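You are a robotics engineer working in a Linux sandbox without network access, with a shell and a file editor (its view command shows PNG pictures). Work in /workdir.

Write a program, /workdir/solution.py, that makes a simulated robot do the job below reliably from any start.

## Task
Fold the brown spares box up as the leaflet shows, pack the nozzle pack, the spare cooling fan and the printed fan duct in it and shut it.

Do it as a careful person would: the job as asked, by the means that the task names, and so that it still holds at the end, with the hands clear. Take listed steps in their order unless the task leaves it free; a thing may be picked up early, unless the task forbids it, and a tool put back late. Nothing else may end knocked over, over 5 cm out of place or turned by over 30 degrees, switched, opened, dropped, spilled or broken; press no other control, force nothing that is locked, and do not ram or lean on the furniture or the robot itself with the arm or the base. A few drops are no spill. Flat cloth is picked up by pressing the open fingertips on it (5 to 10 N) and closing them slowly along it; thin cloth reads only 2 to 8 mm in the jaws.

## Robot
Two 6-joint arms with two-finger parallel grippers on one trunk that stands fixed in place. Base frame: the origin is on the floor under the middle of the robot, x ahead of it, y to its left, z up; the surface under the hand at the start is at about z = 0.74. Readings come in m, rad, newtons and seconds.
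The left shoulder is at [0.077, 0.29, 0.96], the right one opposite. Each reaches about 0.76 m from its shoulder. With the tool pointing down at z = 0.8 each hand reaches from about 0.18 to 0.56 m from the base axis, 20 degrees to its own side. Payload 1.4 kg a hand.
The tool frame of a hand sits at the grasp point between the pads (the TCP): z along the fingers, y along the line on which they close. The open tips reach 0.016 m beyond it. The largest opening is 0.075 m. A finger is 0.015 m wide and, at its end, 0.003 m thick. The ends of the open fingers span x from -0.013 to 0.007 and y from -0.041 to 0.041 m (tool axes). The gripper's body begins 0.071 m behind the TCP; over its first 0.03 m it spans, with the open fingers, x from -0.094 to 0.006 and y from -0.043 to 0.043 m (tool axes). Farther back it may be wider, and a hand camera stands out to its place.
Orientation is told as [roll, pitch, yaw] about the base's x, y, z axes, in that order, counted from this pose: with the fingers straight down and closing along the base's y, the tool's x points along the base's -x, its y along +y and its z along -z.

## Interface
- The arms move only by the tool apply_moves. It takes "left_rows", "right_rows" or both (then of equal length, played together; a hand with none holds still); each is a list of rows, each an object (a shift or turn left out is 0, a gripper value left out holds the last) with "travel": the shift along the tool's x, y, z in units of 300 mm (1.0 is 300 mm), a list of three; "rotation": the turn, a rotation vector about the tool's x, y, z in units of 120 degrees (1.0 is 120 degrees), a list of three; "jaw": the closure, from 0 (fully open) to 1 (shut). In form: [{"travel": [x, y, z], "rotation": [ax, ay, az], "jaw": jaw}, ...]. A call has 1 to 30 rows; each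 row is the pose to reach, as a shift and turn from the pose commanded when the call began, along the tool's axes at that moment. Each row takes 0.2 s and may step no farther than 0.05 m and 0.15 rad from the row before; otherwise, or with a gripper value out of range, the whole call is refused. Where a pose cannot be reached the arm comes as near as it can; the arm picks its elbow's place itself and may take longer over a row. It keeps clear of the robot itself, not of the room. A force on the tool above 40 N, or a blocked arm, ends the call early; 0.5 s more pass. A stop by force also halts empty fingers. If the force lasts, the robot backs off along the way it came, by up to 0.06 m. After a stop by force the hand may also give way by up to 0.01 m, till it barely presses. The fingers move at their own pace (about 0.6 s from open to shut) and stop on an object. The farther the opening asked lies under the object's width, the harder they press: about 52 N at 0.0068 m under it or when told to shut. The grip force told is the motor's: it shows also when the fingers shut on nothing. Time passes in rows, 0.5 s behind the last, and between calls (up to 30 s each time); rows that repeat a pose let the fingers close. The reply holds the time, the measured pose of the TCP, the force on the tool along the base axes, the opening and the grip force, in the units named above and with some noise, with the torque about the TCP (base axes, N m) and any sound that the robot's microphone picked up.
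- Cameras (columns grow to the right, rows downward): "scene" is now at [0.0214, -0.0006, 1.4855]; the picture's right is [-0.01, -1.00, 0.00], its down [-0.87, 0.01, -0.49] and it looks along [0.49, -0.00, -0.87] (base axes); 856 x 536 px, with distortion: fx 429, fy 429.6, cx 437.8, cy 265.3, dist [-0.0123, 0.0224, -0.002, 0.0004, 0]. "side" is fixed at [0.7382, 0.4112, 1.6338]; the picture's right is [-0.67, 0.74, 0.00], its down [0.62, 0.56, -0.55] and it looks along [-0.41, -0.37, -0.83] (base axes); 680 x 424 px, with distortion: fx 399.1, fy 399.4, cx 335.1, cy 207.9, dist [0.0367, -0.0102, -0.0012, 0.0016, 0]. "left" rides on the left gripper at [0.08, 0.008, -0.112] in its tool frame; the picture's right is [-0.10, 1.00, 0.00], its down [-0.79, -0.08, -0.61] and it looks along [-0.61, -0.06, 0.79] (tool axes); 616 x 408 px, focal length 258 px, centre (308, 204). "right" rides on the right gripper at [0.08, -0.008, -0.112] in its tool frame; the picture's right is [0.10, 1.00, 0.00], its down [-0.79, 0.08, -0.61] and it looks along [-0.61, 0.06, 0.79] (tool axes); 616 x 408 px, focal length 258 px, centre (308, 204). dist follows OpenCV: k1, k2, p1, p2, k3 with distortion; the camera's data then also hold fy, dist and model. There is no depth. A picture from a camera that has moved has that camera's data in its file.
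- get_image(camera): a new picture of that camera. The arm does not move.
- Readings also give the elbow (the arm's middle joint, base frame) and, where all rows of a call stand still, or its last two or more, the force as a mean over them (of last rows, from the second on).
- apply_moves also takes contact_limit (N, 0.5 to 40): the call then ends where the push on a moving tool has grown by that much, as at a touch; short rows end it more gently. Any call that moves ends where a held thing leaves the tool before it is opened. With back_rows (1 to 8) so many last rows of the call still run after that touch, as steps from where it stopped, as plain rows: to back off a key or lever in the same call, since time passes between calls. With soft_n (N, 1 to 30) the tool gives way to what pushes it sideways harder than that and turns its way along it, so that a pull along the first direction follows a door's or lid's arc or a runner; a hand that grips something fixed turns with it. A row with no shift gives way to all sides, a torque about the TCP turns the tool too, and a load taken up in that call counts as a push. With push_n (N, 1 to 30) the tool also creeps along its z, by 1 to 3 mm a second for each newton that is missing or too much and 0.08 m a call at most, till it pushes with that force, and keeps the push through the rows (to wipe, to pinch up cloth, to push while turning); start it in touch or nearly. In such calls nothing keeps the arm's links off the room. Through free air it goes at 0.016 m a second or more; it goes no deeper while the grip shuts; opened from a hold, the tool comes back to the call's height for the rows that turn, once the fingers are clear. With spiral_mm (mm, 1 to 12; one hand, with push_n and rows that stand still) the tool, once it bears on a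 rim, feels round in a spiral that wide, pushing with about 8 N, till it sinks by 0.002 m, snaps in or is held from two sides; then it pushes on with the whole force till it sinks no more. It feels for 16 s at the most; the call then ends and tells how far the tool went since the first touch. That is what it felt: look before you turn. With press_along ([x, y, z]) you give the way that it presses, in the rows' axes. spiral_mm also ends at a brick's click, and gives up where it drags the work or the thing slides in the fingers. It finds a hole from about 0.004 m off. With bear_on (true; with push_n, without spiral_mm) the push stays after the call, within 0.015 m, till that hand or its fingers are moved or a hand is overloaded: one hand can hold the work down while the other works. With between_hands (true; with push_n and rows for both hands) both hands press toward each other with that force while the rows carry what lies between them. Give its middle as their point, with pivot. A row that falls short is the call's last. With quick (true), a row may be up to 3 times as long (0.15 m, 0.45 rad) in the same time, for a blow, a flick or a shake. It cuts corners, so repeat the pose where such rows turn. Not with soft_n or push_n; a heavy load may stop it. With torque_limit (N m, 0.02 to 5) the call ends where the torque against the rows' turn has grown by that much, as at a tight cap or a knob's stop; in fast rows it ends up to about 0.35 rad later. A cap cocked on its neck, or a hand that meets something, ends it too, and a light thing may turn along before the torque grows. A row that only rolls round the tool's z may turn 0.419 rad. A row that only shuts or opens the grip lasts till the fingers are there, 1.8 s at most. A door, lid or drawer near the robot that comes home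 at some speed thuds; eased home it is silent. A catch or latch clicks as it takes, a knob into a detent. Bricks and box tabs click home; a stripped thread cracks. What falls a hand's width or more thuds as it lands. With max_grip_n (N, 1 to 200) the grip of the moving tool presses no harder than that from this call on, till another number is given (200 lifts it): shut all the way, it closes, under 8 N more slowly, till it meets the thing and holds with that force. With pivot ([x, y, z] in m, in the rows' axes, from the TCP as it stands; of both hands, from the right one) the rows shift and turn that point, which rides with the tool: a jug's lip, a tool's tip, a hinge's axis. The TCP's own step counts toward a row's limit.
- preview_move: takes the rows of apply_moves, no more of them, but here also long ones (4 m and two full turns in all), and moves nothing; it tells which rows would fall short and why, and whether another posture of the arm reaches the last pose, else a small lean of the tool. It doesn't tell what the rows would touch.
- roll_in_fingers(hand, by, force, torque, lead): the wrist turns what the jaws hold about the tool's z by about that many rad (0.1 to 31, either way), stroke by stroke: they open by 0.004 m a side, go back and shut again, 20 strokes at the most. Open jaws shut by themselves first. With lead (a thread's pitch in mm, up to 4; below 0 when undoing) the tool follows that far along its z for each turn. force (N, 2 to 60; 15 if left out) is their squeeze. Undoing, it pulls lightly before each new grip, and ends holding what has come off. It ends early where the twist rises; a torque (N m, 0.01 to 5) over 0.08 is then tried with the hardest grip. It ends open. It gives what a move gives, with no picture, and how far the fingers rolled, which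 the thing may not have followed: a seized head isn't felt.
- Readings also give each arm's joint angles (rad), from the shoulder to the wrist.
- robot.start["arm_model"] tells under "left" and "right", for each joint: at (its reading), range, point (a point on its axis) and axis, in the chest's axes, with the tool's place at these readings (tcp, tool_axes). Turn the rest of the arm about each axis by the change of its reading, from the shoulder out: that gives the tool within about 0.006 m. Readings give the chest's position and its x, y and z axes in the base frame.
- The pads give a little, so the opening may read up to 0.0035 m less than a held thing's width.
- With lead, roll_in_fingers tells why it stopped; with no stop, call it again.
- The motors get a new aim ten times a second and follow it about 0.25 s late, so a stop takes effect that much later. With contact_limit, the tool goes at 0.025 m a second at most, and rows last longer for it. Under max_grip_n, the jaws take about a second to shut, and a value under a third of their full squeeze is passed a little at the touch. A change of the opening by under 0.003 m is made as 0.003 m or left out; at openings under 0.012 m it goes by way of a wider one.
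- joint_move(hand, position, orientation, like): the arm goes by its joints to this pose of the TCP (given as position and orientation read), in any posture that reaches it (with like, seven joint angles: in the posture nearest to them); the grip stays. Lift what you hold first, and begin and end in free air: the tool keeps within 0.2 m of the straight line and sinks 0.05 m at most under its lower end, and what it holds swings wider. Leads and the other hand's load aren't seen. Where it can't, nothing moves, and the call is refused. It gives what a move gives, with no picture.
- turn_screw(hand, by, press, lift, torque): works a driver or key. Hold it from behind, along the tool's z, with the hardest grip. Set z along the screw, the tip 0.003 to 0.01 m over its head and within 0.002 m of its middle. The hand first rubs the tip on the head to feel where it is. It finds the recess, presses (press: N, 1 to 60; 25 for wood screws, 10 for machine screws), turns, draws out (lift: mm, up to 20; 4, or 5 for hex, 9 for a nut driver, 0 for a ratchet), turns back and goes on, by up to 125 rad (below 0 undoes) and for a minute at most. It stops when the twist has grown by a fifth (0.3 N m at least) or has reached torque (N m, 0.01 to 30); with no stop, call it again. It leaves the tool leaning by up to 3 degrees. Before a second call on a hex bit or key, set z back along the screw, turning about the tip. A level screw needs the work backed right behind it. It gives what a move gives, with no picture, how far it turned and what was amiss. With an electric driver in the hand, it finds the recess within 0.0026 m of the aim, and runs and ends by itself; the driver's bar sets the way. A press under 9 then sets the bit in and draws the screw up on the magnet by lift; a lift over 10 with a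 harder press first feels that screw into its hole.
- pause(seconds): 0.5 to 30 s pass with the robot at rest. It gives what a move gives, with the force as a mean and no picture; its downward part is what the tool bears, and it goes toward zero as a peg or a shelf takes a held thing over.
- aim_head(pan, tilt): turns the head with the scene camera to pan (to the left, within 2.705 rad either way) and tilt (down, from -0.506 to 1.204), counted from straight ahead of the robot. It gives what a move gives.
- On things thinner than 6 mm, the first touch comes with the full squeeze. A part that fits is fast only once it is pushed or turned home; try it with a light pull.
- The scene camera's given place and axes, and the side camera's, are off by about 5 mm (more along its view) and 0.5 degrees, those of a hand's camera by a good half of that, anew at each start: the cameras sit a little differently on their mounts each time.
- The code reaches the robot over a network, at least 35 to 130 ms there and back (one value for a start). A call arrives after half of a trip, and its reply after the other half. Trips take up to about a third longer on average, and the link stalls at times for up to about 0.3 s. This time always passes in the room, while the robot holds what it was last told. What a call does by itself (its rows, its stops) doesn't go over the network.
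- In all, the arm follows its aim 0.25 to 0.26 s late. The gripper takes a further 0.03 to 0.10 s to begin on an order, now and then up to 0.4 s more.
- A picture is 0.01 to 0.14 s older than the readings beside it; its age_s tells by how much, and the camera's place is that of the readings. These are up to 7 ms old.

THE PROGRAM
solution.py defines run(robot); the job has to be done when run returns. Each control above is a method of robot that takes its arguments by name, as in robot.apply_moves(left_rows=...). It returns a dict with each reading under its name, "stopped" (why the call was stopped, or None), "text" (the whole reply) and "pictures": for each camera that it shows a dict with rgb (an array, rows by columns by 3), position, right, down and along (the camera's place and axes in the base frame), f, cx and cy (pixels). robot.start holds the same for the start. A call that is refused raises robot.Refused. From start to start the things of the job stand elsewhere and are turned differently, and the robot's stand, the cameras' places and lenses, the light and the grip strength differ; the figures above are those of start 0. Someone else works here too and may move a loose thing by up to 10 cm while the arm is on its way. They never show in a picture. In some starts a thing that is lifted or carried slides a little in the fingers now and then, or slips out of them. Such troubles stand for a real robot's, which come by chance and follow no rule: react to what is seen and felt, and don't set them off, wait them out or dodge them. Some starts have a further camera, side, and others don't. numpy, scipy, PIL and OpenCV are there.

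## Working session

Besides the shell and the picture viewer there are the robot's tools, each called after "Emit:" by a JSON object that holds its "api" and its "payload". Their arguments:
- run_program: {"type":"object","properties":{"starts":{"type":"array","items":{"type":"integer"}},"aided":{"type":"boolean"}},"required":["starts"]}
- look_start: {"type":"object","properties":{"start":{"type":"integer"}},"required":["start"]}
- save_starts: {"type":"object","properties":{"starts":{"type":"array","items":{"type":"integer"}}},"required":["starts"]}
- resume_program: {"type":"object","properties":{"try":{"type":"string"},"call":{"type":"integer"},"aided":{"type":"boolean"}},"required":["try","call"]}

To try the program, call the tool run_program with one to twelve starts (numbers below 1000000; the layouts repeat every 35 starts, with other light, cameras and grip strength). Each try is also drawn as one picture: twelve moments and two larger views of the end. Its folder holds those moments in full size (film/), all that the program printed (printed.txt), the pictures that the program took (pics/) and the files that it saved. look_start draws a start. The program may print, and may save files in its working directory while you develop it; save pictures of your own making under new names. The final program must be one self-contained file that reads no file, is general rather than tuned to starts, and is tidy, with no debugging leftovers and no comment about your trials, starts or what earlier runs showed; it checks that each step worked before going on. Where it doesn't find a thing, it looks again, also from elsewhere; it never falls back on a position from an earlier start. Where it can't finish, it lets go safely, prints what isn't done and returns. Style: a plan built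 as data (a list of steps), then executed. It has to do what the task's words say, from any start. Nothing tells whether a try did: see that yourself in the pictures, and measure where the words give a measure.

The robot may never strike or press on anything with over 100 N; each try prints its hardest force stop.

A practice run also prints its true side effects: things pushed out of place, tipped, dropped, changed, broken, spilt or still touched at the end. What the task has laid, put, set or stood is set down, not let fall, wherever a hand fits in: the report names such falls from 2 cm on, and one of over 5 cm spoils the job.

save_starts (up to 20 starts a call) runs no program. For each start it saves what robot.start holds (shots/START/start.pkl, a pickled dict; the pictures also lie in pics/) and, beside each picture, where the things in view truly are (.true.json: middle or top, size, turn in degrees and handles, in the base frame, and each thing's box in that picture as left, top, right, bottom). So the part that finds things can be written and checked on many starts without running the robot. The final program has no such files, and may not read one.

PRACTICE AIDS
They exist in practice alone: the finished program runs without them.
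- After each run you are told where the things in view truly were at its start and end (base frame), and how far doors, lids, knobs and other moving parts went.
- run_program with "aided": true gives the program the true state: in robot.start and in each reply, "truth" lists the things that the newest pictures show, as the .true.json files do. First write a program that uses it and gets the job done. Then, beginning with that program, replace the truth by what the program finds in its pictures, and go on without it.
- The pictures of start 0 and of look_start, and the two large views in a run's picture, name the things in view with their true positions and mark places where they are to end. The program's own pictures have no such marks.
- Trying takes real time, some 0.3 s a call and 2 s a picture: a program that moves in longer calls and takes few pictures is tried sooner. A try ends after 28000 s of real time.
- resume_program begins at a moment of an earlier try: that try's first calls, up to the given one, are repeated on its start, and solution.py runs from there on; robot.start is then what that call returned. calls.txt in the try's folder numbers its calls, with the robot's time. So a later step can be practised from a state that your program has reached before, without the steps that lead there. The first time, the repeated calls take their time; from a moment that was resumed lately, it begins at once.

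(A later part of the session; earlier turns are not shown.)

Emit:
{"api": "run_program", "payload": {"starts": [108,109,112,113,114,115,116,117,118,119,120,121], "aided": true}}

```text
start 108: the program ran to its end; ended at 1437 s after 477 calls; force stops 0; side effects: none; picture: runs/094_start108/film.png
truly, at the start (base frame, m): brown spares box middle [0.449, 0.172, 0.741], turned 13.0 degrees; nozzle pack middle [0.397, -0.201, 0.758], turned 97.0 degrees; brown spares box inside top [0.448, 0.173, 0.743], turned 13.0 degrees; spare cooling fan middle [0.566, -0.18, 0.759], turned 97.0 degrees; printed fan duct middle [0.482, -0.191, 0.759], turned 97.0 degrees; brown spares box left front ear middle [0.361, 0.055, 0.741], turned to -0.0 degrees (shut 90.0, open 0.0); brown spares box left side middle [0.34, 0.147, 0.741], turned to -0.0 degrees (shut 90.0, open 0.0); spares order board middle [0.487, -0.19, 0.744], turned 97.0 degrees; brown spares box front wall middle [0.469, 0.08, 0.741], turned to -0.0 degrees (shut 90.0, open 0.0); brown spares box left back ear middle [0.32, 0.238, 0.741], turned to 0.0 degrees (shut 90.0, open 0.0); brown spares box wall top middle [0.475, 0.053, 0.741], turned to -0.0 degrees (shut 90.0, open 0.0); brown spares box inner wall middle [0.481, 0.026, 0.741], turned to -0.0 degrees (shut 90.0, open 0.0); brown spares box back wall middle [0.428, 0.263, 0.741], turned to -0.0 degrees (shut 90.0, open 0.0); brown spares box left lid wing middle [0.31, 0.33, 0.741], turned to 0.0 degrees (shut 90.0, open 0.0); brown spares box right front ear middle [0.578, 0.103, 0.741], turned to -0.0 degrees (shut 90.0, open 0.0); brown spares box right side middle [0.557, 0.196, 0.741], turned to -0.0 degrees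 (shut 90.0, open 0.0)
truly, at the end (base frame, m): brown spares box middle [0.413, 0.136, 0.741], turned -1.0 degrees; nozzle pack middle [0.413, 0.112, 0.752], turned 179.0 degrees; brown spares box inside top [0.413, 0.138, 0.743], turned -1.0 degrees; spare cooling fan middle [0.447, 0.166, 0.753], turned 178.0 degrees; printed fan duct middle [0.38, 0.174, 0.753], turned 180.0 degrees; brown spares box left back ear middle [0.355, 0.204, 0.766], turned to 89.4 degrees (shut 90.0, open 0.0); brown spares box back wall middle [0.415, 0.207, 0.766], turned to 87.7 degrees (shut 90.0, open 0.0); brown spares box right back ear middle [0.473, 0.201, 0.766], turned to 89.5 degrees (shut 90.0, open 0.0); brown spares box left lid wing middle [0.334, 0.143, 0.769], turned to 99.0 degrees (shut 90.0, open 0.0); brown spares box lid middle [0.413, 0.144, 0.787], turned to 95.3 degrees (shut 90.0, open 0.0); brown spares box left side middle [0.327, 0.138, 0.766], turned to 89.8 degrees (shut 90.0, open 0.0); spares order board middle [0.493, -0.188, 0.744], turned 97.0 degrees
truly, parts that move: brown spares box left front ear turns from 90 (shut) to 0 (open) degrees: -0 at the start, -19.1 to 154.6 on the way, 89.6 at the end; brown spares box left side turns from 90 (shut) to 0 (open) degrees: -0 at the start, -0 to 144.8 on the way, 89.8 at the end; brown spares box front wall turns from 90 (shut) to 0 (open) degrees: -0 at the start, -0.2 to 90.8 on the way, 89.4 at the end; brown spares box left back ear turns from 90 (shut) to 0 (open) degrees: 0 at the start, -19.4 to 154.2 on the way, 89.4 at the end; brown spares box wall top turns from 90 (shut) to 0 (open) degrees: -0 at the start, -0.2 to 94 on the way, 91.9 at the end; brown spares box inner wall turns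 from 90 (shut) to 0 (open) degrees: -0 at the start, -0 to 155 on the way, 87.2 at the end; brown spares box back wall turns from 90 (shut) to 0 (open) degrees: -0 at the start, -2 to 90.6 on the way, 87.7 at the end; brown spares box left lid wing turns from 90 (shut) to 0 (open) degrees: 0 at the start, 0 to 167 on the way, 99 at the end

start 109: the program ran to its end; ended at 1544 s after 506 calls; force stops 0; side effects: none; picture: runs/094_start109/film.png
truly, at the start (base frame, m): brown spares box middle [0.504, 0.226, 0.741], turned 3.0 degrees; nozzle pack middle [0.531, -0.103, 0.758], turned -39.0 degrees; brown spares box inside top [0.504, 0.228, 0.743], turned 3.0 degrees; spare cooling fan middle [0.424, -0.236, 0.759], turned -39.0 degrees; printed fan duct middle [0.478, -0.169, 0.759], turned -39.0 degrees; brown spares box left side middle [0.393, 0.22, 0.741], turned to -0.0 degrees (shut 90.0, open 0.0); brown spares box left front ear middle [0.399, 0.125, 0.741], turned to -0.0 degrees (shut 90.0, open 0.0); brown spares box left back ear middle [0.388, 0.313, 0.741], turned to 0.0 degrees (shut 90.0, open 0.0); brown spares box front wall middle [0.51, 0.133, 0.741], turned to -0.0 degrees (shut 90.0, open 0.0); brown spares box wall top middle [0.511, 0.105, 0.741], turned to -0.0 degrees (shut 90.0, open 0.0); brown spares box inner wall middle [0.513, 0.078, 0.741], turned to -0.0 degrees (shut 90.0, open 0.0); brown spares box back wall middle [0.499, 0.32, 0.741], turned to -0.0 degrees (shut 90.0, open 0.0); brown spares box left lid wing middle [0.393, 0.406, 0.741], turned to 0.0 degrees (shut 90.0, open 0.0); brown spares box lid middle [0.494, 0.408, 0.741], turned to 0.0 degrees (shut 90.0, open 0.0); brown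 spares box right side middle [0.615, 0.233, 0.741], turned to -0.0 degrees (shut 90.0, open 0.0); brown spares box right front ear middle [0.62, 0.138, 0.741], turned to -0.0 degrees (shut 90.0, open 0.0)
truly, at the end (base frame, m): brown spares box middle [0.397, 0.139, 0.741], turned 2.0 degrees; nozzle pack middle [0.397, 0.111, 0.752], turned 0.0 degrees; brown spares box inside top [0.397, 0.141, 0.743], turned 2.0 degrees; spare cooling fan middle [0.429, 0.175, 0.753], turned 91.0 degrees; printed fan duct middle [0.366, 0.177, 0.753], turned 91.0 degrees; brown spares box left back ear middle [0.336, 0.204, 0.766], turned to 89.8 degrees (shut 90.0, open 0.0); brown spares box back wall middle [0.395, 0.21, 0.766], turned to 87.7 degrees (shut 90.0, open 0.0); brown spares box right back ear middle [0.454, 0.207, 0.766], turned to 89.8 degrees (shut 90.0, open 0.0); brown spares box lid middle [0.397, 0.146, 0.787], turned to 95.2 degrees (shut 90.0, open 0.0); brown spares box left lid wing middle [0.317, 0.142, 0.769], turned to 96.9 degrees (shut 90.0, open 0.0); brown spares box left side middle [0.311, 0.137, 0.766], turned to 89.8 degrees (shut 90.0, open 0.0); spares order board middle [0.476, -0.173, 0.744], turned -39.0 degrees; brown spares box right lid wing middle [0.476, 0.147, 0.769], turned to 99.9 degrees (shut 90.0, open 0.0); brown spares box right side middle [0.484, 0.142, 0.766], turned to 89.8 degrees (shut 90.0, open 0.0)
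truly, parts that move: brown spares box left side turns from 90 (shut) to 0 (open) degrees: -0 at the start, -0 to 146.3 on the way, 89.8 at the end; brown spares box left front ear turns from 90 (shut) to 0 (open) degrees: -0 at the start, -23.1 to 154.1 on the way, 89.6 at the end; brown spares box left back ear turns from 90 (shut) to 0 (open) degrees: 0 at the start, -23.4 to 154 on the way, 89.8 at the end; brown spares box front wall turns from 90 (shut) to 0 (open) degrees: -0 at the start, -0.2 to 90.7 on the way, 89.4 at the end; brown spares box wall top turns from 90 (shut) to 0 (open) degrees: -0 at the start, -0.1 to 93.9 on the way, 91.4 at the end; brown spares box inner wall turns from 90 (shut) to 0 (open) degrees: -0 at the start, -0 to 154.8 on the way, 87.8 at the end; brown spares box back wall turns from 90 (shut) to 0 (open) degrees: -0 at the start, -1.9 to 90.6 on the way, 87.7 at the end; brown spares box left lid wing turns from 90 (shut) to 0 (open) degrees: 0 at the start, 0 to 162.4 on the way, 96.9 at the end
fold an ear in: the fingers have missed the card

start 112: the program ran to its end; ended at 1529 s after 498 calls; force stops 0; side effects: none; picture: runs/094_start112/film.png
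truly, at the start (base frame, m): brown spares box middle [0.405, 0.113, 0.741], turned -5.0 degrees; nozzle pack middle [0.621, -0.165, 0.758], turned -86.0 degrees; brown spares box inside top [0.406, 0.114, 0.743], turned -5.0 degrees; spare cooling fan middle [0.451, -0.176, 0.759], turned -86.0 degrees; printed fan duct middle [0.536, -0.171, 0.759], turned -86.0 degrees; brown spares box left side middle [0.295, 0.121, 0.741], turned to -0.0 degrees (shut 90.0, open 0.0); brown spares box left front ear middle [0.287, 0.027, 0.741], turned to -0.0 degrees (shut 90.0, open 0.0); brown spares box front wall middle [0.398, 0.019, 0.741], turned to -0.0 degrees (shut 90.0, open 0.0); brown spares box left back ear middle [0.302, 0.214, 0.741], turned to 0.0 degrees (shut 90.0, open 0.0); brown spares box wall top middle [0.396, -0.009, 0.741], turned to -0.0 degrees (shut 90.0, open 0.0); brown spares box back wall middle [0.413, 0.206, 0.741], turned to -0.0 degrees (shut 90.0, open 0.0); brown spares box inner wall middle [0.394, -0.036, 0.741], turned to 0.0 degrees (shut 90.0, open 0.0); brown spares box right side middle [0.516, 0.104, 0.741], turned to -0.0 degrees (shut 90.0, open 0.0); brown spares box right front ear middle [0.509, 0.009, 0.741], turned to -0.0 degrees (shut 90.0, open 0.0); brown spares box left lid wing middle [0.32, 0.305, 0.741], turned to 0.0 degrees (shut 90.0, open 0.0); brown spares box lid middle [0.42, 0.294, 0.741], turned to -0.0 degrees (shut 90.0, open 0.0)
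truly, at the end (base frame, m): brown spares box middle [0.405, 0.145, 0.741], turned 3.0 degrees; nozzle pack middle [0.406, 0.112, 0.752], turned 1.0 degrees; brown spares box inside top [0.405, 0.147, 0.743], turned 3.0 degrees; spare cooling fan middle [0.436, 0.18, 0.753], turned 5.0 degrees; printed fan duct middle [0.373, 0.178, 0.753], turned -86.0 degrees; brown spares box left back ear middle [0.342, 0.208, 0.766], turned to 89.4 degrees (shut 90.0, open 0.0); brown spares box back wall middle [0.401, 0.215, 0.766], turned to 87.7 degrees (shut 90.0, open 0.0); brown spares box right back ear middle [0.46, 0.214, 0.766], turned to 89.4 degrees (shut 90.0, open 0.0); brown spares box lid middle [0.404, 0.152, 0.787], turned to 95.3 degrees (shut 90.0, open 0.0); brown spares box left lid wing middle [0.326, 0.146, 0.769], turned to 99.7 degrees (shut 90.0, open 0.0); brown spares box left side middle [0.318, 0.141, 0.766], turned to 89.8 degrees (shut 90.0, open 0.0); brown spares box right lid wing middle [0.483, 0.154, 0.769], turned to 100.8 degrees (shut 90.0, open 0.0); brown spares box right side middle [0.491, 0.149, 0.766], turned to 89.8 degrees (shut 90.0, open 0.0)
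truly, parts that move: brown spares box left side turns from 90 (shut) to 0 (open) degrees: -0 at the start, -0 to 148.5 on the way, 89.8 at the end; brown spares box left front ear turns from 90 (shut) to 0 (open) degrees: -0 at the start, -28.4 to 150.1 on the way, 89.6 at the end; brown spares box front wall turns from 90 (shut) to 0 (open) degrees: -0 at the start, -0.2 to 91.3 on the way, 89.4 at the end; brown spares box left back ear turns from 90 (shut) to 0 (open) degrees: 0 at the start, -28.9 to 154.6 on the way, 89.4 at the end; brown spares box wall top turns from 90 (shut) to 0 (open) degrees: -0 at the start, -0.2 to 93.3 on the way, 91.4 at the end; brown spares box back wall turns from 90 (shut) to 0 (open) degrees: -0 at the start, -1.6 to 90.6 on the way, 87.7 at the end; brown spares box inner wall turns from 90 (shut) to 0 (open) degrees: 0 at the start, 0 to 154.7 on the way, 87.8 at the end; brown spares box right side turns from 90 (shut) to 0 (open) degrees: -0 at the start, -0 to 144.1 on the way, 89.8 at the end

start 113: the program ran to its end; ended at 1428 s after 485 calls; force stops 0; side effects: none; picture: runs/094_start113/film.png
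truly, at the start (base frame, m): brown spares box middle [0.391, 0.208, 0.741], turned 19.0 degrees; nozzle pack middle [0.55, -0.091, 0.758], turned -50.0 degrees; brown spares box inside top [0.39, 0.21, 0.743], turned 19.0 degrees; spare cooling fan middle [0.42, -0.2, 0.759], turned -50.0 degrees; printed fan duct middle [0.485, -0.146, 0.759], turned -50.0 degrees; brown spares box left side middle [0.286, 0.173, 0.741], turned to -0.0 degrees (shut 90.0, open 0.0); brown spares box front wall middle [0.421, 0.12, 0.741], turned to -0.0 degrees (shut 90.0, open 0.0); brown spares box back wall middle [0.361, 0.297, 0.741], turned to -0.0 degrees (shut 90.0, open 0.0); brown spares box left front ear middle [0.316, 0.083, 0.741], turned to -0.0 degrees (shut 90.0, open 0.0); brown spares box left back ear middle [0.256, 0.262, 0.741], turned to 0.0 degrees (shut 90.0, open 0.0); brown spares box wall top middle [0.43, 0.093, 0.741], turned to -0.0 degrees (shut 90.0, open 0.0); brown spares box inner wall middle [0.438, 0.067, 0.741], turned to 0.0 degrees (shut 90.0, open 0.0); brown spares box right side middle [0.496, 0.244, 0.741], turned to -0.0 degrees (shut 90.0, open 0.0); spares order board middle [0.481, -0.149, 0.744], turned -50.0 degrees; brown spares box right front ear middle [0.526, 0.154, 0.741], turned to -0.0 degrees (shut 90.0, open 0.0); brown spares box right back ear middle [0.467, 0.332, 0.741], turned to 0.0 degrees (shut 90.0, open 0.0)
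truly, at the end (base frame, m): brown spares box middle [0.398, 0.144, 0.741], turned 2.0 degrees; brown spares box inside top [0.397, 0.145, 0.743], turned 2.0 degrees; spare cooling fan middle [0.428, 0.171, 0.753], turned 1.0 degrees; printed fan duct middle [0.366, 0.182, 0.753], turned 92.0 degrees; brown spares box left back ear middle [0.336, 0.208, 0.766], turned to 89.5 degrees (shut 90.0, open 0.0); brown spares box back wall middle [0.395, 0.214, 0.766], turned to 87.7 degrees (shut 90.0, open 0.0); brown spares box right back ear middle [0.454, 0.211, 0.766], turned to 89.5 degrees (shut 90.0, open 0.0); brown spares box lid middle [0.397, 0.151, 0.787], turned to 95.3 degrees (shut 90.0, open 0.0); brown spares box left lid wing middle [0.319, 0.146, 0.769], turned to 99.9 degrees (shut 90.0, open 0.0); brown spares box left side middle [0.311, 0.141, 0.766], turned to 89.8 degrees (shut 90.0, open 0.0); brown spares box right lid wing middle [0.476, 0.151, 0.769], turned to 101.7 degrees (shut 90.0, open 0.0); box leaflet middle [0.66, 0.28, 0.873], turned -91.0 degrees; brown spares box right side middle [0.484, 0.146, 0.766], turned to 89.8 degrees (shut 90.0, open 0.0)
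truly, parts that move: brown spares box left side turns from 90 (shut) to 0 (open) degrees: -0 at the start, -0 to 139.8 on the way, 89.8 at the end; brown spares box front wall turns from 90 (shut) to 0 (open) degrees: -0 at the start, -0.2 to 91.6 on the way, 89.4 at the end; brown spares box back wall turns from 90 (shut) to 0 (open) degrees: -0 at the start, -1.4 to 90.6 on the way, 87.7 at the end; brown spares box left front ear turns from 90 (shut) to 0 (open) degrees: -0 at the start, -11.1 to 154.2 on the way, 89.6 at the end; brown spares box left back ear turns from 90 (shut) to 0 (open) degrees: 0 at the start, -11.1 to 154.4 on the way, 89.5 at the end; brown spares box wall top turns from 90 (shut) to 0 (open) degrees: -0 at the start, -0.3 to 93.5 on the way, 91.6 at the end; brown spares box inner wall turns from 90 (shut) to 0 (open) degrees: 0 at the start, 0 to 154.7 on the way, 87.6 at the end; brown spares box right side turns from 90 (shut) to 0 (open) degrees: -0 at the start, -0 to 153.6 on the way, 89.8 at the end

start 114: the program ran to its end; ended at 1701 s after 571 calls; force stops 0; side effects: none; picture: runs/094_start114/film.png
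truly, at the start (base frame, m): brown spares box middle [0.515, 0.249, 0.741], turned 9.0 degrees; nozzle pack middle [0.429, -0.127, 0.758], turned 121.0 degrees; brown spares box inside top [0.514, 0.251, 0.743], turned 9.0 degrees; spare cooling fan middle [0.575, -0.039, 0.759], turned 121.0 degrees; printed fan duct middle [0.502, -0.083, 0.759], turned 121.0 degrees; brown spares box left side middle [0.405, 0.232, 0.741], turned to -0.0 degrees (shut 90.0, open 0.0); brown spares box left front ear middle [0.42, 0.138, 0.741], turned to -0.0 degrees (shut 90.0, open 0.0); brown spares box left back ear middle [0.391, 0.324, 0.741], turned to 0.0 degrees (shut 90.0, open 0.0); spares order board middle [0.506, -0.08, 0.744], turned 121.0 degrees; brown spares box front wall middle [0.529, 0.156, 0.741], turned to -0.0 degrees (shut 90.0, open 0.0); brown spares box wall top middle [0.534, 0.129, 0.741], turned to -0.0 degrees (shut 90.0, open 0.0); brown spares box back wall middle [0.5, 0.342, 0.741], turned to -0.0 degrees (shut 90.0, open 0.0); brown spares box inner wall middle [0.538, 0.102, 0.741], turned to 0.0 degrees (shut 90.0, open 0.0); brown spares box left lid wing middle [0.387, 0.416, 0.741], turned to 0.0 degrees (shut 90.0, open 0.0); brown spares box lid middle [0.486, 0.429, 0.741], turned to -0.0 degrees (shut 90.0, open 0.0); brown spares box right side middle [0.625, 0.266, 0.741], turned to -0.0 degrees (shut 90.0, open 0.0)
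truly, at the end (base frame, m): brown spares box middle [0.383, 0.18, 0.741], turned -3.0 degrees; nozzle pack middle [0.38, 0.16, 0.752], turned 178.0 degrees; brown spares box inside top [0.383, 0.181, 0.743], turned -3.0 degrees; spare cooling fan middle [0.418, 0.199, 0.753], turned 177.0 degrees; printed fan duct middle [0.353, 0.216, 0.753], turned 177.0 degrees; brown spares box left back ear middle [0.327, 0.248, 0.766], turned to 90.1 degrees (shut 90.0, open 0.0); brown spares box back wall middle [0.386, 0.25, 0.766], turned to 87.7 degrees (shut 90.0, open 0.0); brown spares box right back ear middle [0.445, 0.243, 0.766], turned to 90.1 degrees (shut 90.0, open 0.0); brown spares box lid middle [0.384, 0.187, 0.788], turned to 94.9 degrees (shut 90.0, open 0.0); brown spares box left lid wing middle [0.305, 0.188, 0.769], turned to 100.2 degrees (shut 90.0, open 0.0); brown spares box left side middle [0.297, 0.184, 0.766], turned to 89.8 degrees (shut 90.0, open 0.0); brown spares box right lid wing middle [0.462, 0.181, 0.769], turned to 100.7 degrees (shut 90.0, open 0.0); brown spares box right side middle [0.47, 0.176, 0.766], turned to 89.8 degrees (shut 90.0, open 0.0); brown spares box wall top middle [0.38, 0.114, 0.791], turned to 89.5 degrees (shut 90.0, open 0.0); brown spares box left front ear middle [0.323, 0.116, 0.766], turned to 89.6 degrees (shut 90.0, open 0.0); brown spares box lid flap middle [0.381, 0.122, 0.765], turned to 84.8 degrees (shut 90.0, open 0.0)
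truly, parts that move: brown spares box left side turns from 90 (shut) to 0 (open) degrees: -0 at the start, -0 to 140.2 on the way, 89.8 at the end; brown spares box left front ear turns from 90 (shut) to 0 (open) degrees: -0 at the start, -11.7 to 154.3 on the way, 89.6 at the end; brown spares box left back ear turns from 90 (shut) to 0 (open) degrees: 0 at the start, -11.7 to 154.2 on the way, 90.1 at the end; brown spares box front wall turns from 90 (shut) to 0 (open) degrees: -0 at the start, -0.1 to 91.7 on the way, 89.4 at the end; brown spares box wall top turns from 90 (shut) to 0 (open) degrees: -0 at the start, -0.1 to 91.8 on the way, 89.5 at the end; brown spares box back wall turns from 90 (shut) to 0 (open) degrees: -0 at the start, -1.7 to 90.6 on the way, 87.7 at the end; brown spares box inner wall turns from 90 (shut) to 0 (open) degrees: 0 at the start, -0.1 to 155.1 on the way, 89.7 at the end; brown spares box left lid wing turns from 90 (shut) to 0 (open) degrees: 0 at the start, 0 to 168.7 on the way, 100.2 at the end
lift the lid: the box is not as it was thought to be

start 115: the program ran to its end; ended at 1779 s after 608 calls; force stops 3, the hardest at 91 N; side effects: none; picture: runs/094_start115/film.png
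truly, at the start (base frame, m): brown spares box middle [0.447, 0.241, 0.741], turned 3.0 degrees; nozzle pack middle [0.376, -0.058, 0.758], turned 1.0 degrees; brown spares box inside top [0.447, 0.242, 0.743], turned 3.0 degrees; spare cooling fan middle [0.381, -0.228, 0.759], turned 1.0 degrees; printed fan duct middle [0.378, -0.143, 0.759], turned 1.0 degrees; spares order board middle [0.379, -0.148, 0.744], turned 1.0 degrees; brown spares box left front ear middle [0.342, 0.139, 0.741], turned to -0.0 degrees (shut 90.0, open 0.0); brown spares box left side middle [0.336, 0.234, 0.741], turned to -0.0 degrees (shut 90.0, open 0.0); brown spares box front wall middle [0.452, 0.147, 0.741], turned to -0.0 degrees (shut 90.0, open 0.0); brown spares box wall top middle [0.454, 0.119, 0.741], turned to -0.0 degrees (shut 90.0, open 0.0); brown spares box left back ear middle [0.33, 0.327, 0.741], turned to 0.0 degrees (shut 90.0, open 0.0); brown spares box inner wall middle [0.456, 0.092, 0.741], turned to 0.0 degrees (shut 90.0, open 0.0); brown spares box back wall middle [0.441, 0.334, 0.741], turned to -0.0 degrees (shut 90.0, open 0.0); brown spares box left lid wing middle [0.335, 0.42, 0.741], turned to 0.0 degrees (shut 90.0, open 0.0); brown spares box right front ear middle [0.563, 0.153, 0.741], turned to -0.0 degrees (shut 90.0, open 0.0); brown spares box right side middle [0.558, 0.247, 0.741], turned to -0.0 degrees (shut 90.0, open 0.0)
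truly, at the end (base frame, m): brown spares box middle [0.419, 0.127, 0.741], turned -1.0 degrees; nozzle pack middle [0.418, 0.099, 0.752], turned -2.0 degrees; brown spares box inside top [0.419, 0.129, 0.743], turned -1.0 degrees; spare cooling fan middle [0.452, 0.159, 0.753], turned -1.0 degrees; printed fan duct middle [0.391, 0.159, 0.753], turned 88.0 degrees; brown spares box left back ear middle [0.361, 0.194, 0.766], turned to 89.5 degrees (shut 90.0, open 0.0); brown spares box back wall middle [0.42, 0.198, 0.766], turned to 87.6 degrees (shut 90.0, open 0.0); brown spares box right back ear middle [0.479, 0.192, 0.766], turned to 89.5 degrees (shut 90.0, open 0.0); brown spares box left lid wing middle [0.339, 0.134, 0.77], turned to 97.4 degrees (shut 90.0, open 0.0); brown spares box lid middle [0.419, 0.134, 0.788], turned to 94.7 degrees (shut 90.0, open 0.0); spares order board middle [0.37, -0.147, 0.744], turned -1.0 degrees; brown spares box left side middle [0.332, 0.129, 0.766], turned to 89.7 degrees (shut 90.0, open 0.0)
truly, parts that move: brown spares box left front ear turns from 90 (shut) to 0 (open) degrees: -0 at the start, -27.9 to 149.4 on the way, 89.6 at the end; brown spares box left side turns from 90 (shut) to 0 (open) degrees: -0 at the start, -0 to 146.6 on the way, 89.7 at the end; brown spares box front wall turns from 90 (shut) to 0 (open) degrees: -0 at the start, -0.2 to 90.7 on the way, 89.4 at the end; brown spares box wall top turns from 90 (shut) to 0 (open) degrees: -0 at the start, -1 to 93.9 on the way, 92.1 at the end; brown spares box left back ear turns from 90 (shut) to 0 (open) degrees: 0 at the start, -27.9 to 154 on the way, 89.5 at the end; brown spares box inner wall turns from 90 (shut) to 0 (open) degrees: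 0 at the start, 0 to 154.9 on the way, 87.1 at the end; brown spares box back wall turns from 90 (shut) to 0 (open) degrees: -0 at the start, -1.2 to 90.6 on the way, 87.6 at the end; brown spares box left lid wing turns from 90 (shut) to 0 (open) degrees: 0 at the start, 0 to 164.4 on the way, 97.4 at the end
roll the front wall over till its tabs click: stopped in row 7 (left hand): the force on the tool passed its limit at 91 N (the readings are from after the stop); the commanded pose is now the measured one
pack the cooling fan: the fingers have missed the cooling fan

start 116: the program ran to its end; ended at 1399 s after 470 calls; force stops 0; side effects: none; picture: runs/094_start116/film.png
truly, at the start (base frame, m): brown spares box middle [0.388, 0.117, 0.741], turned 13.0 degrees; nozzle pack middle [0.534, -0.338, 0.758], turned -171.0 degrees; brown spares box inside top [0.387, 0.119, 0.743], turned 13.0 degrees; spare cooling fan middle [0.508, -0.17, 0.759], turned -171.0 degrees; printed fan duct middle [0.521, -0.254, 0.759], turned -171.0 degrees; brown spares box left side middle [0.28, 0.092, 0.741], turned to -0.0 degrees (shut 90.0, open 0.0); brown spares box left front ear middle [0.302, -0.001, 0.741], turned to -0.0 degrees (shut 90.0, open 0.0); brown spares box left back ear middle [0.258, 0.183, 0.741], turned to 0.0 degrees (shut 90.0, open 0.0); brown spares box front wall middle [0.409, 0.026, 0.741], turned to -0.0 degrees (shut 90.0, open 0.0); brown spares box wall top middle [0.416, -0.001, 0.741], turned to -0.0 degrees (shut 90.0, open 0.0); brown spares box inner wall middle [0.422, -0.028, 0.741], turned to 0.0 degrees (shut 90.0, open 0.0); brown spares box back wall middle [0.366, 0.209, 0.741], turned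 to -0.0 degrees (shut 90.0, open 0.0); brown spares box left lid wing middle [0.247, 0.274, 0.741], turned to 0.0 degrees (shut 90.0, open 0.0); brown spares box right side middle [0.496, 0.143, 0.741], turned to -0.0 degrees (shut 90.0, open 0.0); brown spares box right front ear middle [0.518, 0.051, 0.741], turned to -0.0 degrees (shut 90.0, open 0.0); brown spares box lid middle [0.346, 0.295, 0.741], turned to -0.0 degrees (shut 90.0, open 0.0)
truly, at the end (base frame, m): brown spares box middle [0.393, 0.135, 0.741], turned 1.0 degrees; nozzle pack middle [0.392, 0.107, 0.752], turned 1.0 degrees; brown spares box inside top [0.393, 0.137, 0.743], turned 1.0 degrees; spare cooling fan middle [0.426, 0.167, 0.753], turned -89.0 degrees; printed fan duct middle [0.362, 0.166, 0.753], turned -178.0 degrees; brown spares box left back ear middle [0.333, 0.2, 0.766], turned to 89.5 degrees (shut 90.0, open 0.0); brown spares box back wall middle [0.392, 0.205, 0.766], turned to 87.7 degrees (shut 90.0, open 0.0); brown spares box right back ear middle [0.451, 0.202, 0.766], turned to 89.5 degrees (shut 90.0, open 0.0); brown spares box lid middle [0.393, 0.142, 0.787], turned to 95.2 degrees (shut 90.0, open 0.0); brown spares box left lid wing middle [0.315, 0.138, 0.769], turned to 100.7 degrees (shut 90.0, open 0.0); spares order board middle [0.52, -0.249, 0.744], turned -171.0 degrees; brown spares box left side middle [0.307, 0.133, 0.766], turned to 89.7 degrees (shut 90.0, open 0.0); yellow towel middle [0.625, 0.639, 0.765], its own corners [[0.655, 0.739, 0.748], [0.555, 0.658, 0.741], [0.599, 0.518, 0.743], [0.674, 0.686, 0.755]], 20% lying open; brown spares box right lid wing middle [0.472, 0.141, 0.769], turned to 100.4 degrees (shut 90.0, open 0.0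); brown spares box right side middle [0.48, 0.136, 0.766], turned to 89.7 degrees (shut 90.0, open 0.0)
truly, parts that move: brown spares box left side turns from 90 (shut) to 0 (open) degrees: -0 at the start, -0 to 141.6 on the way, 89.7 at the end; brown spares box left front ear turns from 90 (shut) to 0 (open) degrees: -0 at the start, -13.7 to 154.3 on the way, 89.6 at the end; brown spares box left back ear turns from 90 (shut) to 0 (open) degrees: 0 at the start, -13.7 to 154.5 on the way, 89.5 at the end; brown spares box front wall turns from 90 (shut) to 0 (open) degrees: -0 at the start, -0.2 to 90.8 on the way, 89.4 at the end; brown spares box wall top turns from 90 (shut) to 0 (open) degrees: -0 at the start, -0.2 to 91.5 on the way, 89.3 at the end; brown spares box inner wall turns from 90 (shut) to 0 (open) degrees: 0 at the start, 0 to 154.8 on the way, 89.9 at the end; brown spares box back wall turns from 90 (shut) to 0 (open) degrees: -0 at the start, -0.7 to 90.6 on the way, 87.7 at the end; brown spares box left lid wing turns from 90 (shut) to 0 (open) degrees: 0 at the start, 0 to 169.3 on the way, 100.7 at the end

start 117: the program ran to its end; ended at 1529 s after 504 calls; force stops 2, the hardest at 42 N; side effects: none; picture: runs/094_start117/film.png
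truly, at the start (base frame, m): brown spares box middle [0.452, 0.287, 0.741], turned 16.0 degrees; nozzle pack middle [0.468, -0.05, 0.758], turned 56.0 degrees; brown spares box inside top [0.451, 0.289, 0.743], turned 16.0 degrees; spare cooling fan middle [0.609, -0.146, 0.759], turned 56.0 degrees; printed fan duct middle [0.539, -0.098, 0.759], turned 56.0 degrees; brown spares box left side middle [0.345, 0.257, 0.741], turned to -0.0 degrees (shut 90.0, open 0.0); brown spares box left back ear middle [0.32, 0.347, 0.741], turned to 0.0 degrees (shut 90.0, open 0.0); brown spares box left front ear middle [0.371, 0.166, 0.741], turned to -0.0 degrees (shut 90.0, open 0.0); brown spares box back wall middle [0.426, 0.378, 0.741], turned to -0.0 degrees (shut 90.0, open 0.0); brown spares box front wall middle [0.478, 0.197, 0.741], turned to -0.0 degrees (shut 90.0, open 0.0); brown spares box left lid wing middle [0.304, 0.438, 0.741], turned to 0.0 degrees (shut 90.0, open 0.0); brown spares box wall top middle [0.485, 0.17, 0.741], turned to -0.0 degrees (shut 90.0, open 0.0); brown spares box inner wall middle [0.493, 0.144, 0.741], turned to -0.0 degrees (shut 90.0, open 0.0); brown spares box lid middle [0.402, 0.463, 0.741], turned to 0.0 degrees (shut 90.0, open 0.0); brown spares box right side middle [0.559, 0.318, 0.741], turned to -0.0 degrees (shut 90.0, open 0.0); brown spares box right back ear middle [0.533, 0.408, 0.741], turned to 0.0 degrees (shut 90.0, open 0.0)
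truly, at the end (base frame, m): brown spares box middle [0.394, 0.138, 0.741], turned -1.0 degrees; nozzle pack middle [0.393, 0.118, 0.752], turned 178.0 degrees; brown spares box inside top [0.394, 0.14, 0.743], turned -1.0 degrees; printed fan duct middle [0.366, 0.18, 0.753], turned 180.0 degrees; brown spares box left back ear middle [0.336, 0.205, 0.766], turned to 89.5 degrees (shut 90.0, open 0.0); brown spares box back wall middle [0.395, 0.209, 0.766], turned to 87.7 degrees (shut 90.0, open 0.0); brown spares box right back ear middle [0.454, 0.204, 0.766], turned to 89.4 degrees (shut 90.0, open 0.0); brown spares box left lid wing middle [0.315, 0.144, 0.769], turned to 97.9 degrees (shut 90.0, open 0.0); brown spares box lid middle [0.394, 0.145, 0.787], turned to 95.3 degrees (shut 90.0, open 0.0); brown spares box left side middle [0.308, 0.14, 0.766], turned to 90.3 degrees (shut 90.0, open 0.0); brown spares box right lid wing middle [0.473, 0.142, 0.769], turned to 99.7 degrees (shut 90.0, open 0.0)
truly, parts that move: brown spares box left side turns from 90 (shut) to 0 (open) degrees: -0 at the start, -0 to 151.8 on the way, 90.3 at the end; brown spares box left back ear turns from 90 (shut) to 0 (open) degrees: 0 at the start, -46.1 to 154.1 on the way, 89.5 at the end; brown spares box left front ear turns from 90 (shut) to 0 (open) degrees: -0 at the start, -46 to 154.7 on the way, 89.6 at the end; brown spares box back wall turns from 90 (shut) to 0 (open) degrees: -0 at the start, -2.1 to 90.6 on the way, 87.7 at the end; brown spares box front wall turns from 90 (shut) to 0 (open) degrees: -0 at the start, -0.2 to 90.7 on the way, 89.4 at the end; brown spares box left lid wing turns from 90 (shut) to 0 (open) degrees: 0 at the start, 0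 to 164.9 on the way, 97.9 at the end; brown spares box wall top turns from 90 (shut) to 0 (open) degrees: -0 at the start, -0 to 93.9 on the way, 91.9 at the end; brown spares box inner wall turns from 90 (shut) to 0 (open) degrees: -0 at the start, -0 to 154.9 on the way, 87.3 at the end

start 118: the program ran to its end; ended at 1784 s after 658 calls; force stops 0; side effects: none; picture: runs/094_start118/film.png
truly, at the start (base frame, m): brown spares box middle [0.393, 0.241, 0.741], turned -25.0 degrees; nozzle pack middle [0.499, -0.198, 0.758], turned 173.0 degrees; brown spares box inside top [0.393, 0.242, 0.743], turned -25.0 degrees; spare cooling fan middle [0.521, -0.029, 0.759], turned 173.0 degrees; printed fan duct middle [0.51, -0.113, 0.759], turned 173.0 degrees; brown spares box front wall middle [0.353, 0.156, 0.741], turned to -0.0 degrees (shut 90.0, open 0.0); brown spares box wall top middle [0.341, 0.131, 0.741], turned to -0.0 degrees (shut 90.0, open 0.0); brown spares box inner wall middle [0.33, 0.106, 0.741], turned to 0.0 degrees (shut 90.0, open 0.0); brown spares box left front ear middle [0.252, 0.202, 0.741], turned to -0.0 degrees (shut 90.0, open 0.0); brown spares box right front ear middle [0.453, 0.108, 0.741], turned to -0.0 degrees (shut 90.0, open 0.0); brown spares box left side middle [0.292, 0.288, 0.741], turned to -0.0 degrees (shut 90.0, open 0.0); brown spares box right side middle [0.493, 0.194, 0.741], turned to -0.0 degrees (shut 90.0, open 0.0); brown spares box back wall middle [0.432, 0.326, 0.741], turned to -0.0 degrees (shut 90.0, open 0.0); brown spares box left back ear middle [0.332, 0.372, 0.741], turned to 0.0 degrees (shut 90.0, open 0.0); brown spares box right back ear middle [0.533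, 0.278, 0.741], turned to 0.0 degrees (shut 90.0, open 0.0); brown spares box lid middle [0.47, 0.406, 0.741], turned to -0.0 degrees (shut 90.0, open 0.0)
truly, at the end (base frame, m): brown spares box middle [0.412, 0.133, 0.741], turned 8.0 degrees; nozzle pack middle [0.412, 0.108, 0.752], turned -171.0 degrees; brown spares box inside top [0.412, 0.135, 0.743], turned 8.0 degrees; printed fan duct middle [0.372, 0.143, 0.753], turned -165.0 degrees; brown spares box left lid wing middle [0.334, 0.124, 0.779], turned to 98.7 degrees (shut 90.0, open 0.0); brown spares box lid middle [0.411, 0.14, 0.796], turned to 86.5 degrees (shut 90.0, open 0.0); brown spares box wall top middle [0.422, 0.068, 0.79], turned to 91.5 degrees (shut 90.0, open 0.0); brown spares box left side middle [0.327, 0.121, 0.766], turned to 90.0 degrees (shut 90.0, open 0.0); brown spares box lid flap middle [0.421, 0.076, 0.782], turned to 92.1 degrees (shut 90.0, open 0.0); brown spares box left front ear middle [0.365, 0.06, 0.766], turned to 89.6 degrees (shut 90.0, open 0.0); brown spares box left back ear middle [0.345, 0.189, 0.766], turned to 91.9 degrees (shut 90.0, open 0.0); brown spares box inner wall middle [0.421, 0.072, 0.766], turned to 87.7 degrees (shut 90.0, open 0.0); brown spares box front wall middle [0.422, 0.065, 0.766], turned to 89.3 degrees (shut 90.0, open 0.0); brown spares box back wall middle [0.402, 0.203, 0.766], turned to 88.3 degrees (shut 90.0, open 0.0); brown spares box right lid wing middle [0.494, 0.147, 0.778], turned to 87.2 degrees (shut 90.0, open 0.0); brown spares box right back ear middle [0.463, 0.204, 0.767], turned to 97.4 degrees (shut 90.0, open 0.0)
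truly, parts that move: brown spares box front wall turns from 90 (shut) to 0 (open) degrees: -0 at the start, -0.1 to 90.7 on the way, 89.3 at the end; brown spares box wall top turns from 90 (shut) to 0 (open) degrees: -0 at the start, -0.3 to 93.2 on the way, 91.5 at the end; brown spares box inner wall turns from 90 (shut) to 0 (open) degrees: 0 at the start, 0 to 154.9 on the way, 87.7 at the end; brown spares box left front ear turns from 90 (shut) to 0 (open) degrees: -0 at the start, -11.4 to 154.5 on the way, 89.6 at the end; brown spares box right front ear turns from 90 (shut) to 0 (open) degrees: -0 at the start, -64.8 to -0 on the way, -64.8 at the end; brown spares box left side turns from 90 (shut) to 0 (open) degrees: -0 at the start, -0 to 140 on the way, 90 at the end; brown spares box right side turns from 90 (shut) to 0 (open) degrees: -0 at the start, -0 to 150.6 on the way, 87.9 at the end; brown spares box back wall turns from 90 (shut) to 0 (open) degrees: -0 at the start, -1.6 to 91.7 on the way, 88.3 at the end
fold an ear in: the fingers have missed the card
fold an ear in: the fingers have missed the card
lift the lid: the box is not as it was thought to be
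pack the fan duct: the box is not as it was thought to be
shut the lid: the flap does not go in
shut the lid: the lid is not shut with its wings and flap inside

start 119: the program ran to its end; ended at 1529 s after 506 calls; force stops 0; side effects: none; picture: runs/094_start119/film.png
truly, at the start (base frame, m): brown spares box middle [0.494, 0.179, 0.741], turned -2.0 degrees; nozzle pack middle [0.726, -0.103, 0.758], turned -86.0 degrees; brown spares box inside top [0.494, 0.181, 0.743], turned -2.0 degrees; spare cooling fan middle [0.556, -0.114, 0.759], turned -86.0 degrees; printed fan duct middle [0.641, -0.109, 0.759], turned -86.0 degrees; brown spares box left side middle [0.383, 0.184, 0.741], turned to -0.0 degrees (shut 90.0, open 0.0); brown spares box left front ear middle [0.379, 0.089, 0.741], turned to -0.0 degrees (shut 90.0, open 0.0); brown spares box left back ear middle [0.387, 0.277, 0.741], turned to 0.0 degrees (shut 90.0, open 0.0); brown spares box front wall middle [0.49, 0.086, 0.741], turned to -0.0 degrees (shut 90.0, open 0.0); brown spares box wall top middle [0.489, 0.058, 0.741], turned to -0.0 degrees (shut 90.0, open 0.0); brown spares box inner wall middle [0.488, 0.03, 0.741], turned to 0.0 degrees (shut 90.0, open 0.0); brown spares box back wall middle [0.498, 0.273, 0.741], turned to -0.0 degrees (shut 90.0, open 0.0); brown spares box left lid wing middle [0.401, 0.368, 0.741], turned to 0.0 degrees (shut 90.0, open 0.0); brown spares box lid middle [0.501, 0.361, 0.741], turned to -0.0 degrees (shut 90.0, open 0.0); brown spares box right side middle [0.605, 0.175, 0.741], turned to -0.0 degrees (shut 90.0, open 0.0); brown spares box right front ear middle [0.601, 0.08, 0.741], turned to -0.0 degrees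 (shut 90.0, open 0.0)
truly, at the end (base frame, m): brown spares box middle [0.447, 0.144, 0.741], turned -1.0 degrees; nozzle pack middle [0.436, 0.119, 0.752], turned -7.0 degrees; brown spares box inside top [0.447, 0.146, 0.743], turned -1.0 degrees; spare cooling fan middle [0.479, 0.159, 0.753], turned -1.0 degrees; printed fan duct middle [0.42, 0.169, 0.753], turned 0.0 degrees; brown spares box left back ear middle [0.39, 0.211, 0.766], turned to 89.4 degrees (shut 90.0, open 0.0); brown spares box back wall middle [0.449, 0.215, 0.766], turned to 87.7 degrees (shut 90.0, open 0.0); brown spares box left lid wing middle [0.369, 0.151, 0.769], turned to 99.7 degrees (shut 90.0, open 0.0); brown spares box left side middle [0.361, 0.146, 0.766], turned to 89.8 degrees (shut 90.0, open 0.0); brown spares box right back ear middle [0.508, 0.209, 0.766], turned to 89.4 degrees (shut 90.0, open 0.0); brown spares box lid middle [0.447, 0.151, 0.787], turned to 95.3 degrees (shut 90.0, open 0.0)
truly, parts that move: brown spares box left side turns from 90 (shut) to 0 (open) degrees: -0 at the start, -0 to 140.6 on the way, 89.8 at the end; brown spares box left front ear turns from 90 (shut) to 0 (open) degrees: -0 at the start, -12.7 to 148 on the way, 89.6 at the end; brown spares box left back ear turns from 90 (shut) to 0 (open) degrees: 0 at the start, -12.6 to 154.3 on the way, 89.4 at the end; brown spares box front wall turns from 90 (shut) to 0 (open) degrees: -0 at the start, -0.1 to 90.6 on the way, 89.5 at the end; brown spares box wall top turns from 90 (shut) to 0 (open) degrees: -0 at the start, -0.5 to 93.9 on the way, 91.5 at the end; brown spares box inner wall turns from 90 (shut) to 0 (open) degrees: 0 at the start, 0 to 154.7 on the way,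 88.5 at the end; brown spares box back wall turns from 90 (shut) to 0 (open) degrees: -0 at the start, -0.7 to 90.6 on the way, 87.7 at the end; brown spares box left lid wing turns from 90 (shut) to 0 (open) degrees: 0 at the start, 0 to 167.9 on the way, 99.7 at the end

start 120: the program ran to its end; ended at 1879 s after 666 calls; force stops 2, the hardest at 48 N; side effects: none; picture: runs/094_start120/film.png
truly, at the start (base frame, m): brown spares box middle [0.494, 0.175, 0.741], turned -11.0 degrees; nozzle pack middle [0.537, -0.115, 0.758], turned 73.0 degrees; brown spares box inside top [0.494, 0.176, 0.743], turned -11.0 degrees; spare cooling fan middle [0.699, -0.166, 0.759], turned 73.0 degrees; printed fan duct middle [0.618, -0.141, 0.759], turned 73.0 degrees; brown spares box left side middle [0.385, 0.195, 0.741], turned to -0.0 degrees (shut 90.0, open 0.0); brown spares box left front ear middle [0.367, 0.102, 0.741], turned to -0.0 degrees (shut 90.0, open 0.0); brown spares box left back ear middle [0.402, 0.287, 0.741], turned to 0.0 degrees (shut 90.0, open 0.0); brown spares box front wall middle [0.476, 0.082, 0.741], turned to -0.0 degrees (shut 90.0, open 0.0); brown spares box wall top middle [0.471, 0.055, 0.741], turned to -0.0 degrees (shut 90.0, open 0.0); brown spares box back wall middle [0.512, 0.267, 0.741], turned to -0.0 degrees (shut 90.0, open 0.0); brown spares box inner wall middle [0.466, 0.028, 0.741], turned to 0.0 degrees (shut 90.0, open 0.0); brown spares box left lid wing middle [0.43, 0.375, 0.741], turned to 0.0 degrees (shut 90.0, open 0.0); brown spares box lid middle [0.528, 0.354, 0.741], turned to -0.0 degrees (shut 90.0, open 0.0); brown spares box right side middle [0.603, 0.154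, 0.741], turned to -0.0 degrees (shut 90.0, open 0.0); brown spares box right front ear middle [0.585, 0.061, 0.741], turned to -0.0 degrees (shut 90.0, open 0.0)
truly, at the end (base frame, m): brown spares box middle [0.449, 0.15, 0.741], turned 2.0 degrees; nozzle pack middle [0.449, 0.121, 0.752], turned -178.0 degrees; brown spares box inside top [0.449, 0.152, 0.743], turned 2.0 degrees; spare cooling fan middle [0.482, 0.195, 0.753], turned 179.0 degrees; printed fan duct middle [0.417, 0.19, 0.753], turned -177.0 degrees; brown spares box left back ear middle [0.387, 0.214, 0.766], turned to 89.4 degrees (shut 90.0, open 0.0); brown spares box back wall middle [0.446, 0.22, 0.766], turned to 87.6 degrees (shut 90.0, open 0.0); brown spares box left lid wing middle [0.369, 0.152, 0.769], turned to 98.3 degrees (shut 90.0, open 0.0); brown spares box right back ear middle [0.505, 0.218, 0.766], turned to 89.4 degrees (shut 90.0, open 0.0); brown spares box left side middle [0.362, 0.147, 0.766], turned to 89.7 degrees (shut 90.0, open 0.0); brown spares box lid middle [0.449, 0.157, 0.787], turned to 95.3 degrees (shut 90.0, open 0.0)
truly, parts that move: brown spares box left side turns from 90 (shut) to 0 (open) degrees: -0 at the start, -0 to 142.2 on the way, 89.7 at the end; brown spares box left front ear turns from 90 (shut) to 0 (open) degrees: -0 at the start, -17.1 to 154.2 on the way, 89.6 at the end; brown spares box left back ear turns from 90 (shut) to 0 (open) degrees: 0 at the start, -17.1 to 154.3 on the way, 89.4 at the end; brown spares box front wall turns from 90 (shut) to 0 (open) degrees: -0 at the start, -0.2 to 91.1 on the way, 89.4 at the end; brown spares box wall top turns from 90 (shut) to 0 (open) degrees: -0 at the start, -0 to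 93.9 on the way, 91.5 at the end; brown spares box back wall turns from 90 (shut) to 0 (open) degrees: -0 at the start, -0.8 to 90.6 on the way, 87.6 at the end; brown spares box inner wall turns from 90 (shut) to 0 (open) degrees: 0 at the start, 0 to 154.9 on the way, 87.7 at the end; brown spares box left lid wing turns from 90 (shut) to 0 (open) degrees: 0 at the start, 0 to 166.9 on the way, 98.3 at the end
raise the far side: the left arm does not reach the sideR
raise the far side: a move fell short
raise the far side: the left arm does not reach the sideR
shut the lid: the flap does not go in

start 121: the program ran to its end; ended at 1491 s after 492 calls; force stops 0; side effects: none; picture: runs/094_start121/film.png
truly, at the start (base frame, m): brown spares box middle [0.437, 0.344, 0.741], turned 22.0 degrees; nozzle pack middle [0.508, -0.01, 0.758], turned -35.0 degrees; brown spares box inside top [0.436, 0.345, 0.743], turned 22.0 degrees; spare cooling fan middle [0.41, -0.149, 0.759], turned -35.0 degrees; printed fan duct middle [0.459, -0.079, 0.759], turned -35.0 degrees; brown spares box left front ear middle [0.37, 0.214, 0.741], turned to -0.0 degrees (shut 90.0, open 0.0); brown spares box left side middle [0.334, 0.302, 0.741], turned to 0.0 degrees (shut 90.0, open 0.0); brown spares box front wall middle [0.472, 0.257, 0.741], turned to -0.0 degrees (shut 90.0, open 0.0); brown spares box wall top middle [0.483, 0.231, 0.741], turned to -0.0 degrees (shut 90.0, open 0.0); brown spares box inner wall middle [0.493, 0.206, 0.741], turned to -0.0 degrees (shut 90.0, open 0.0); brown spares box left back ear middle [0.299, 0.388, 0.741], turned to 0.0 degrees (shut 90.0, open 0.0); brown spares box back wall middle [0.401,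 0.43, 0.741], turned to -0.0 degrees (shut 90.0, open 0.0); brown spares box right front ear middle [0.575, 0.298, 0.741], turned to -0.0 degrees (shut 90.0, open 0.0); brown spares box right side middle [0.54, 0.386, 0.741], turned to -0.0 degrees (shut 90.0, open 0.0); brown spares box left lid wing middle [0.274, 0.477, 0.741], turned to 0.0 degrees (shut 90.0, open 0.0); spares order board middle [0.456, -0.083, 0.744], turned -35.0 degrees
truly, at the end (base frame, m): brown spares box middle [0.404, 0.181, 0.741], turned 0.0 degrees; nozzle pack middle [0.411, 0.145, 0.752], turned 0.0 degrees; brown spares box inside top [0.404, 0.182, 0.743], turned 0.0 degrees; spare cooling fan middle [0.437, 0.205, 0.753], turned -1.0 degrees; printed fan duct middle [0.375, 0.218, 0.753], turned 90.0 degrees; brown spares box left back ear middle [0.345, 0.247, 0.766], turned to 89.4 degrees (shut 90.0, open 0.0); brown spares box back wall middle [0.405, 0.251, 0.766], turned to 87.6 degrees (shut 90.0, open 0.0); brown spares box right back ear middle [0.464, 0.246, 0.766], turned to 89.4 degrees (shut 90.0, open 0.0); brown spares box left lid wing middle [0.325, 0.186, 0.769], turned to 99.5 degrees (shut 90.0, open 0.0); brown spares box lid middle [0.404, 0.188, 0.787], turned to 95.0 degrees (shut 90.0, open 0.0); brown spares box left side middle [0.317, 0.181, 0.766], turned to 89.8 degrees (shut 90.0, open 0.0); brown spares box right lid wing middle [0.483, 0.185, 0.769], turned to 101.0 degrees (shut 90.0, open 0.0); brown spares box right side middle [0.491, 0.18, 0.766], turned to 89.8 degrees (shut 90.0, open 0.0); brown spares box wall top middle [0.404, 0.115, 0.79], turned to 91.9 degrees (shut 90.0, open 0.0); brown spares box left front ear middle [0.346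, 0.115, 0.766], turned to 89.6 degrees (shut 90.0, open 0.0); brown spares box lid flap middle [0.404, 0.123, 0.764], turned to 84.6 degrees (shut 90.0, open 0.0)
truly, parts that move: brown spares box left front ear turns from 90 (shut) to 0 (open) degrees: -0 at the start, -29.7 to 150.1 on the way, 89.6 at the end; brown spares box left side turns from 90 (shut) to 0 (open) degrees: 0 at the start, 0 to 148.8 on the way, 89.8 at the end; brown spares box front wall turns from 90 (shut) to 0 (open) degrees: -0 at the start, -0.1 to 91.3 on the way, 89.4 at the end; brown spares box wall top turns from 90 (shut) to 0 (open) degrees: -0 at the start, -0 to 93.7 on the way, 91.9 at the end; brown spares box inner wall turns from 90 (shut) to 0 (open) degrees: -0 at the start, -0 to 154.9 on the way, 87.3 at the end; brown spares box left back ear turns from 90 (shut) to 0 (open) degrees: 0 at the start, -30.2 to 154.3 on the way, 89.4 at the end; brown spares box back wall turns from 90 (shut) to 0 (open) degrees: -0 at the start, -1.5 to 90.6 on the way, 87.6 at the end; brown spares box right front ear turns from 90 (shut) to 0 (open) degrees: -0 at the start, -16.7 to 153.8 on the way, 89.6 at the end
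```

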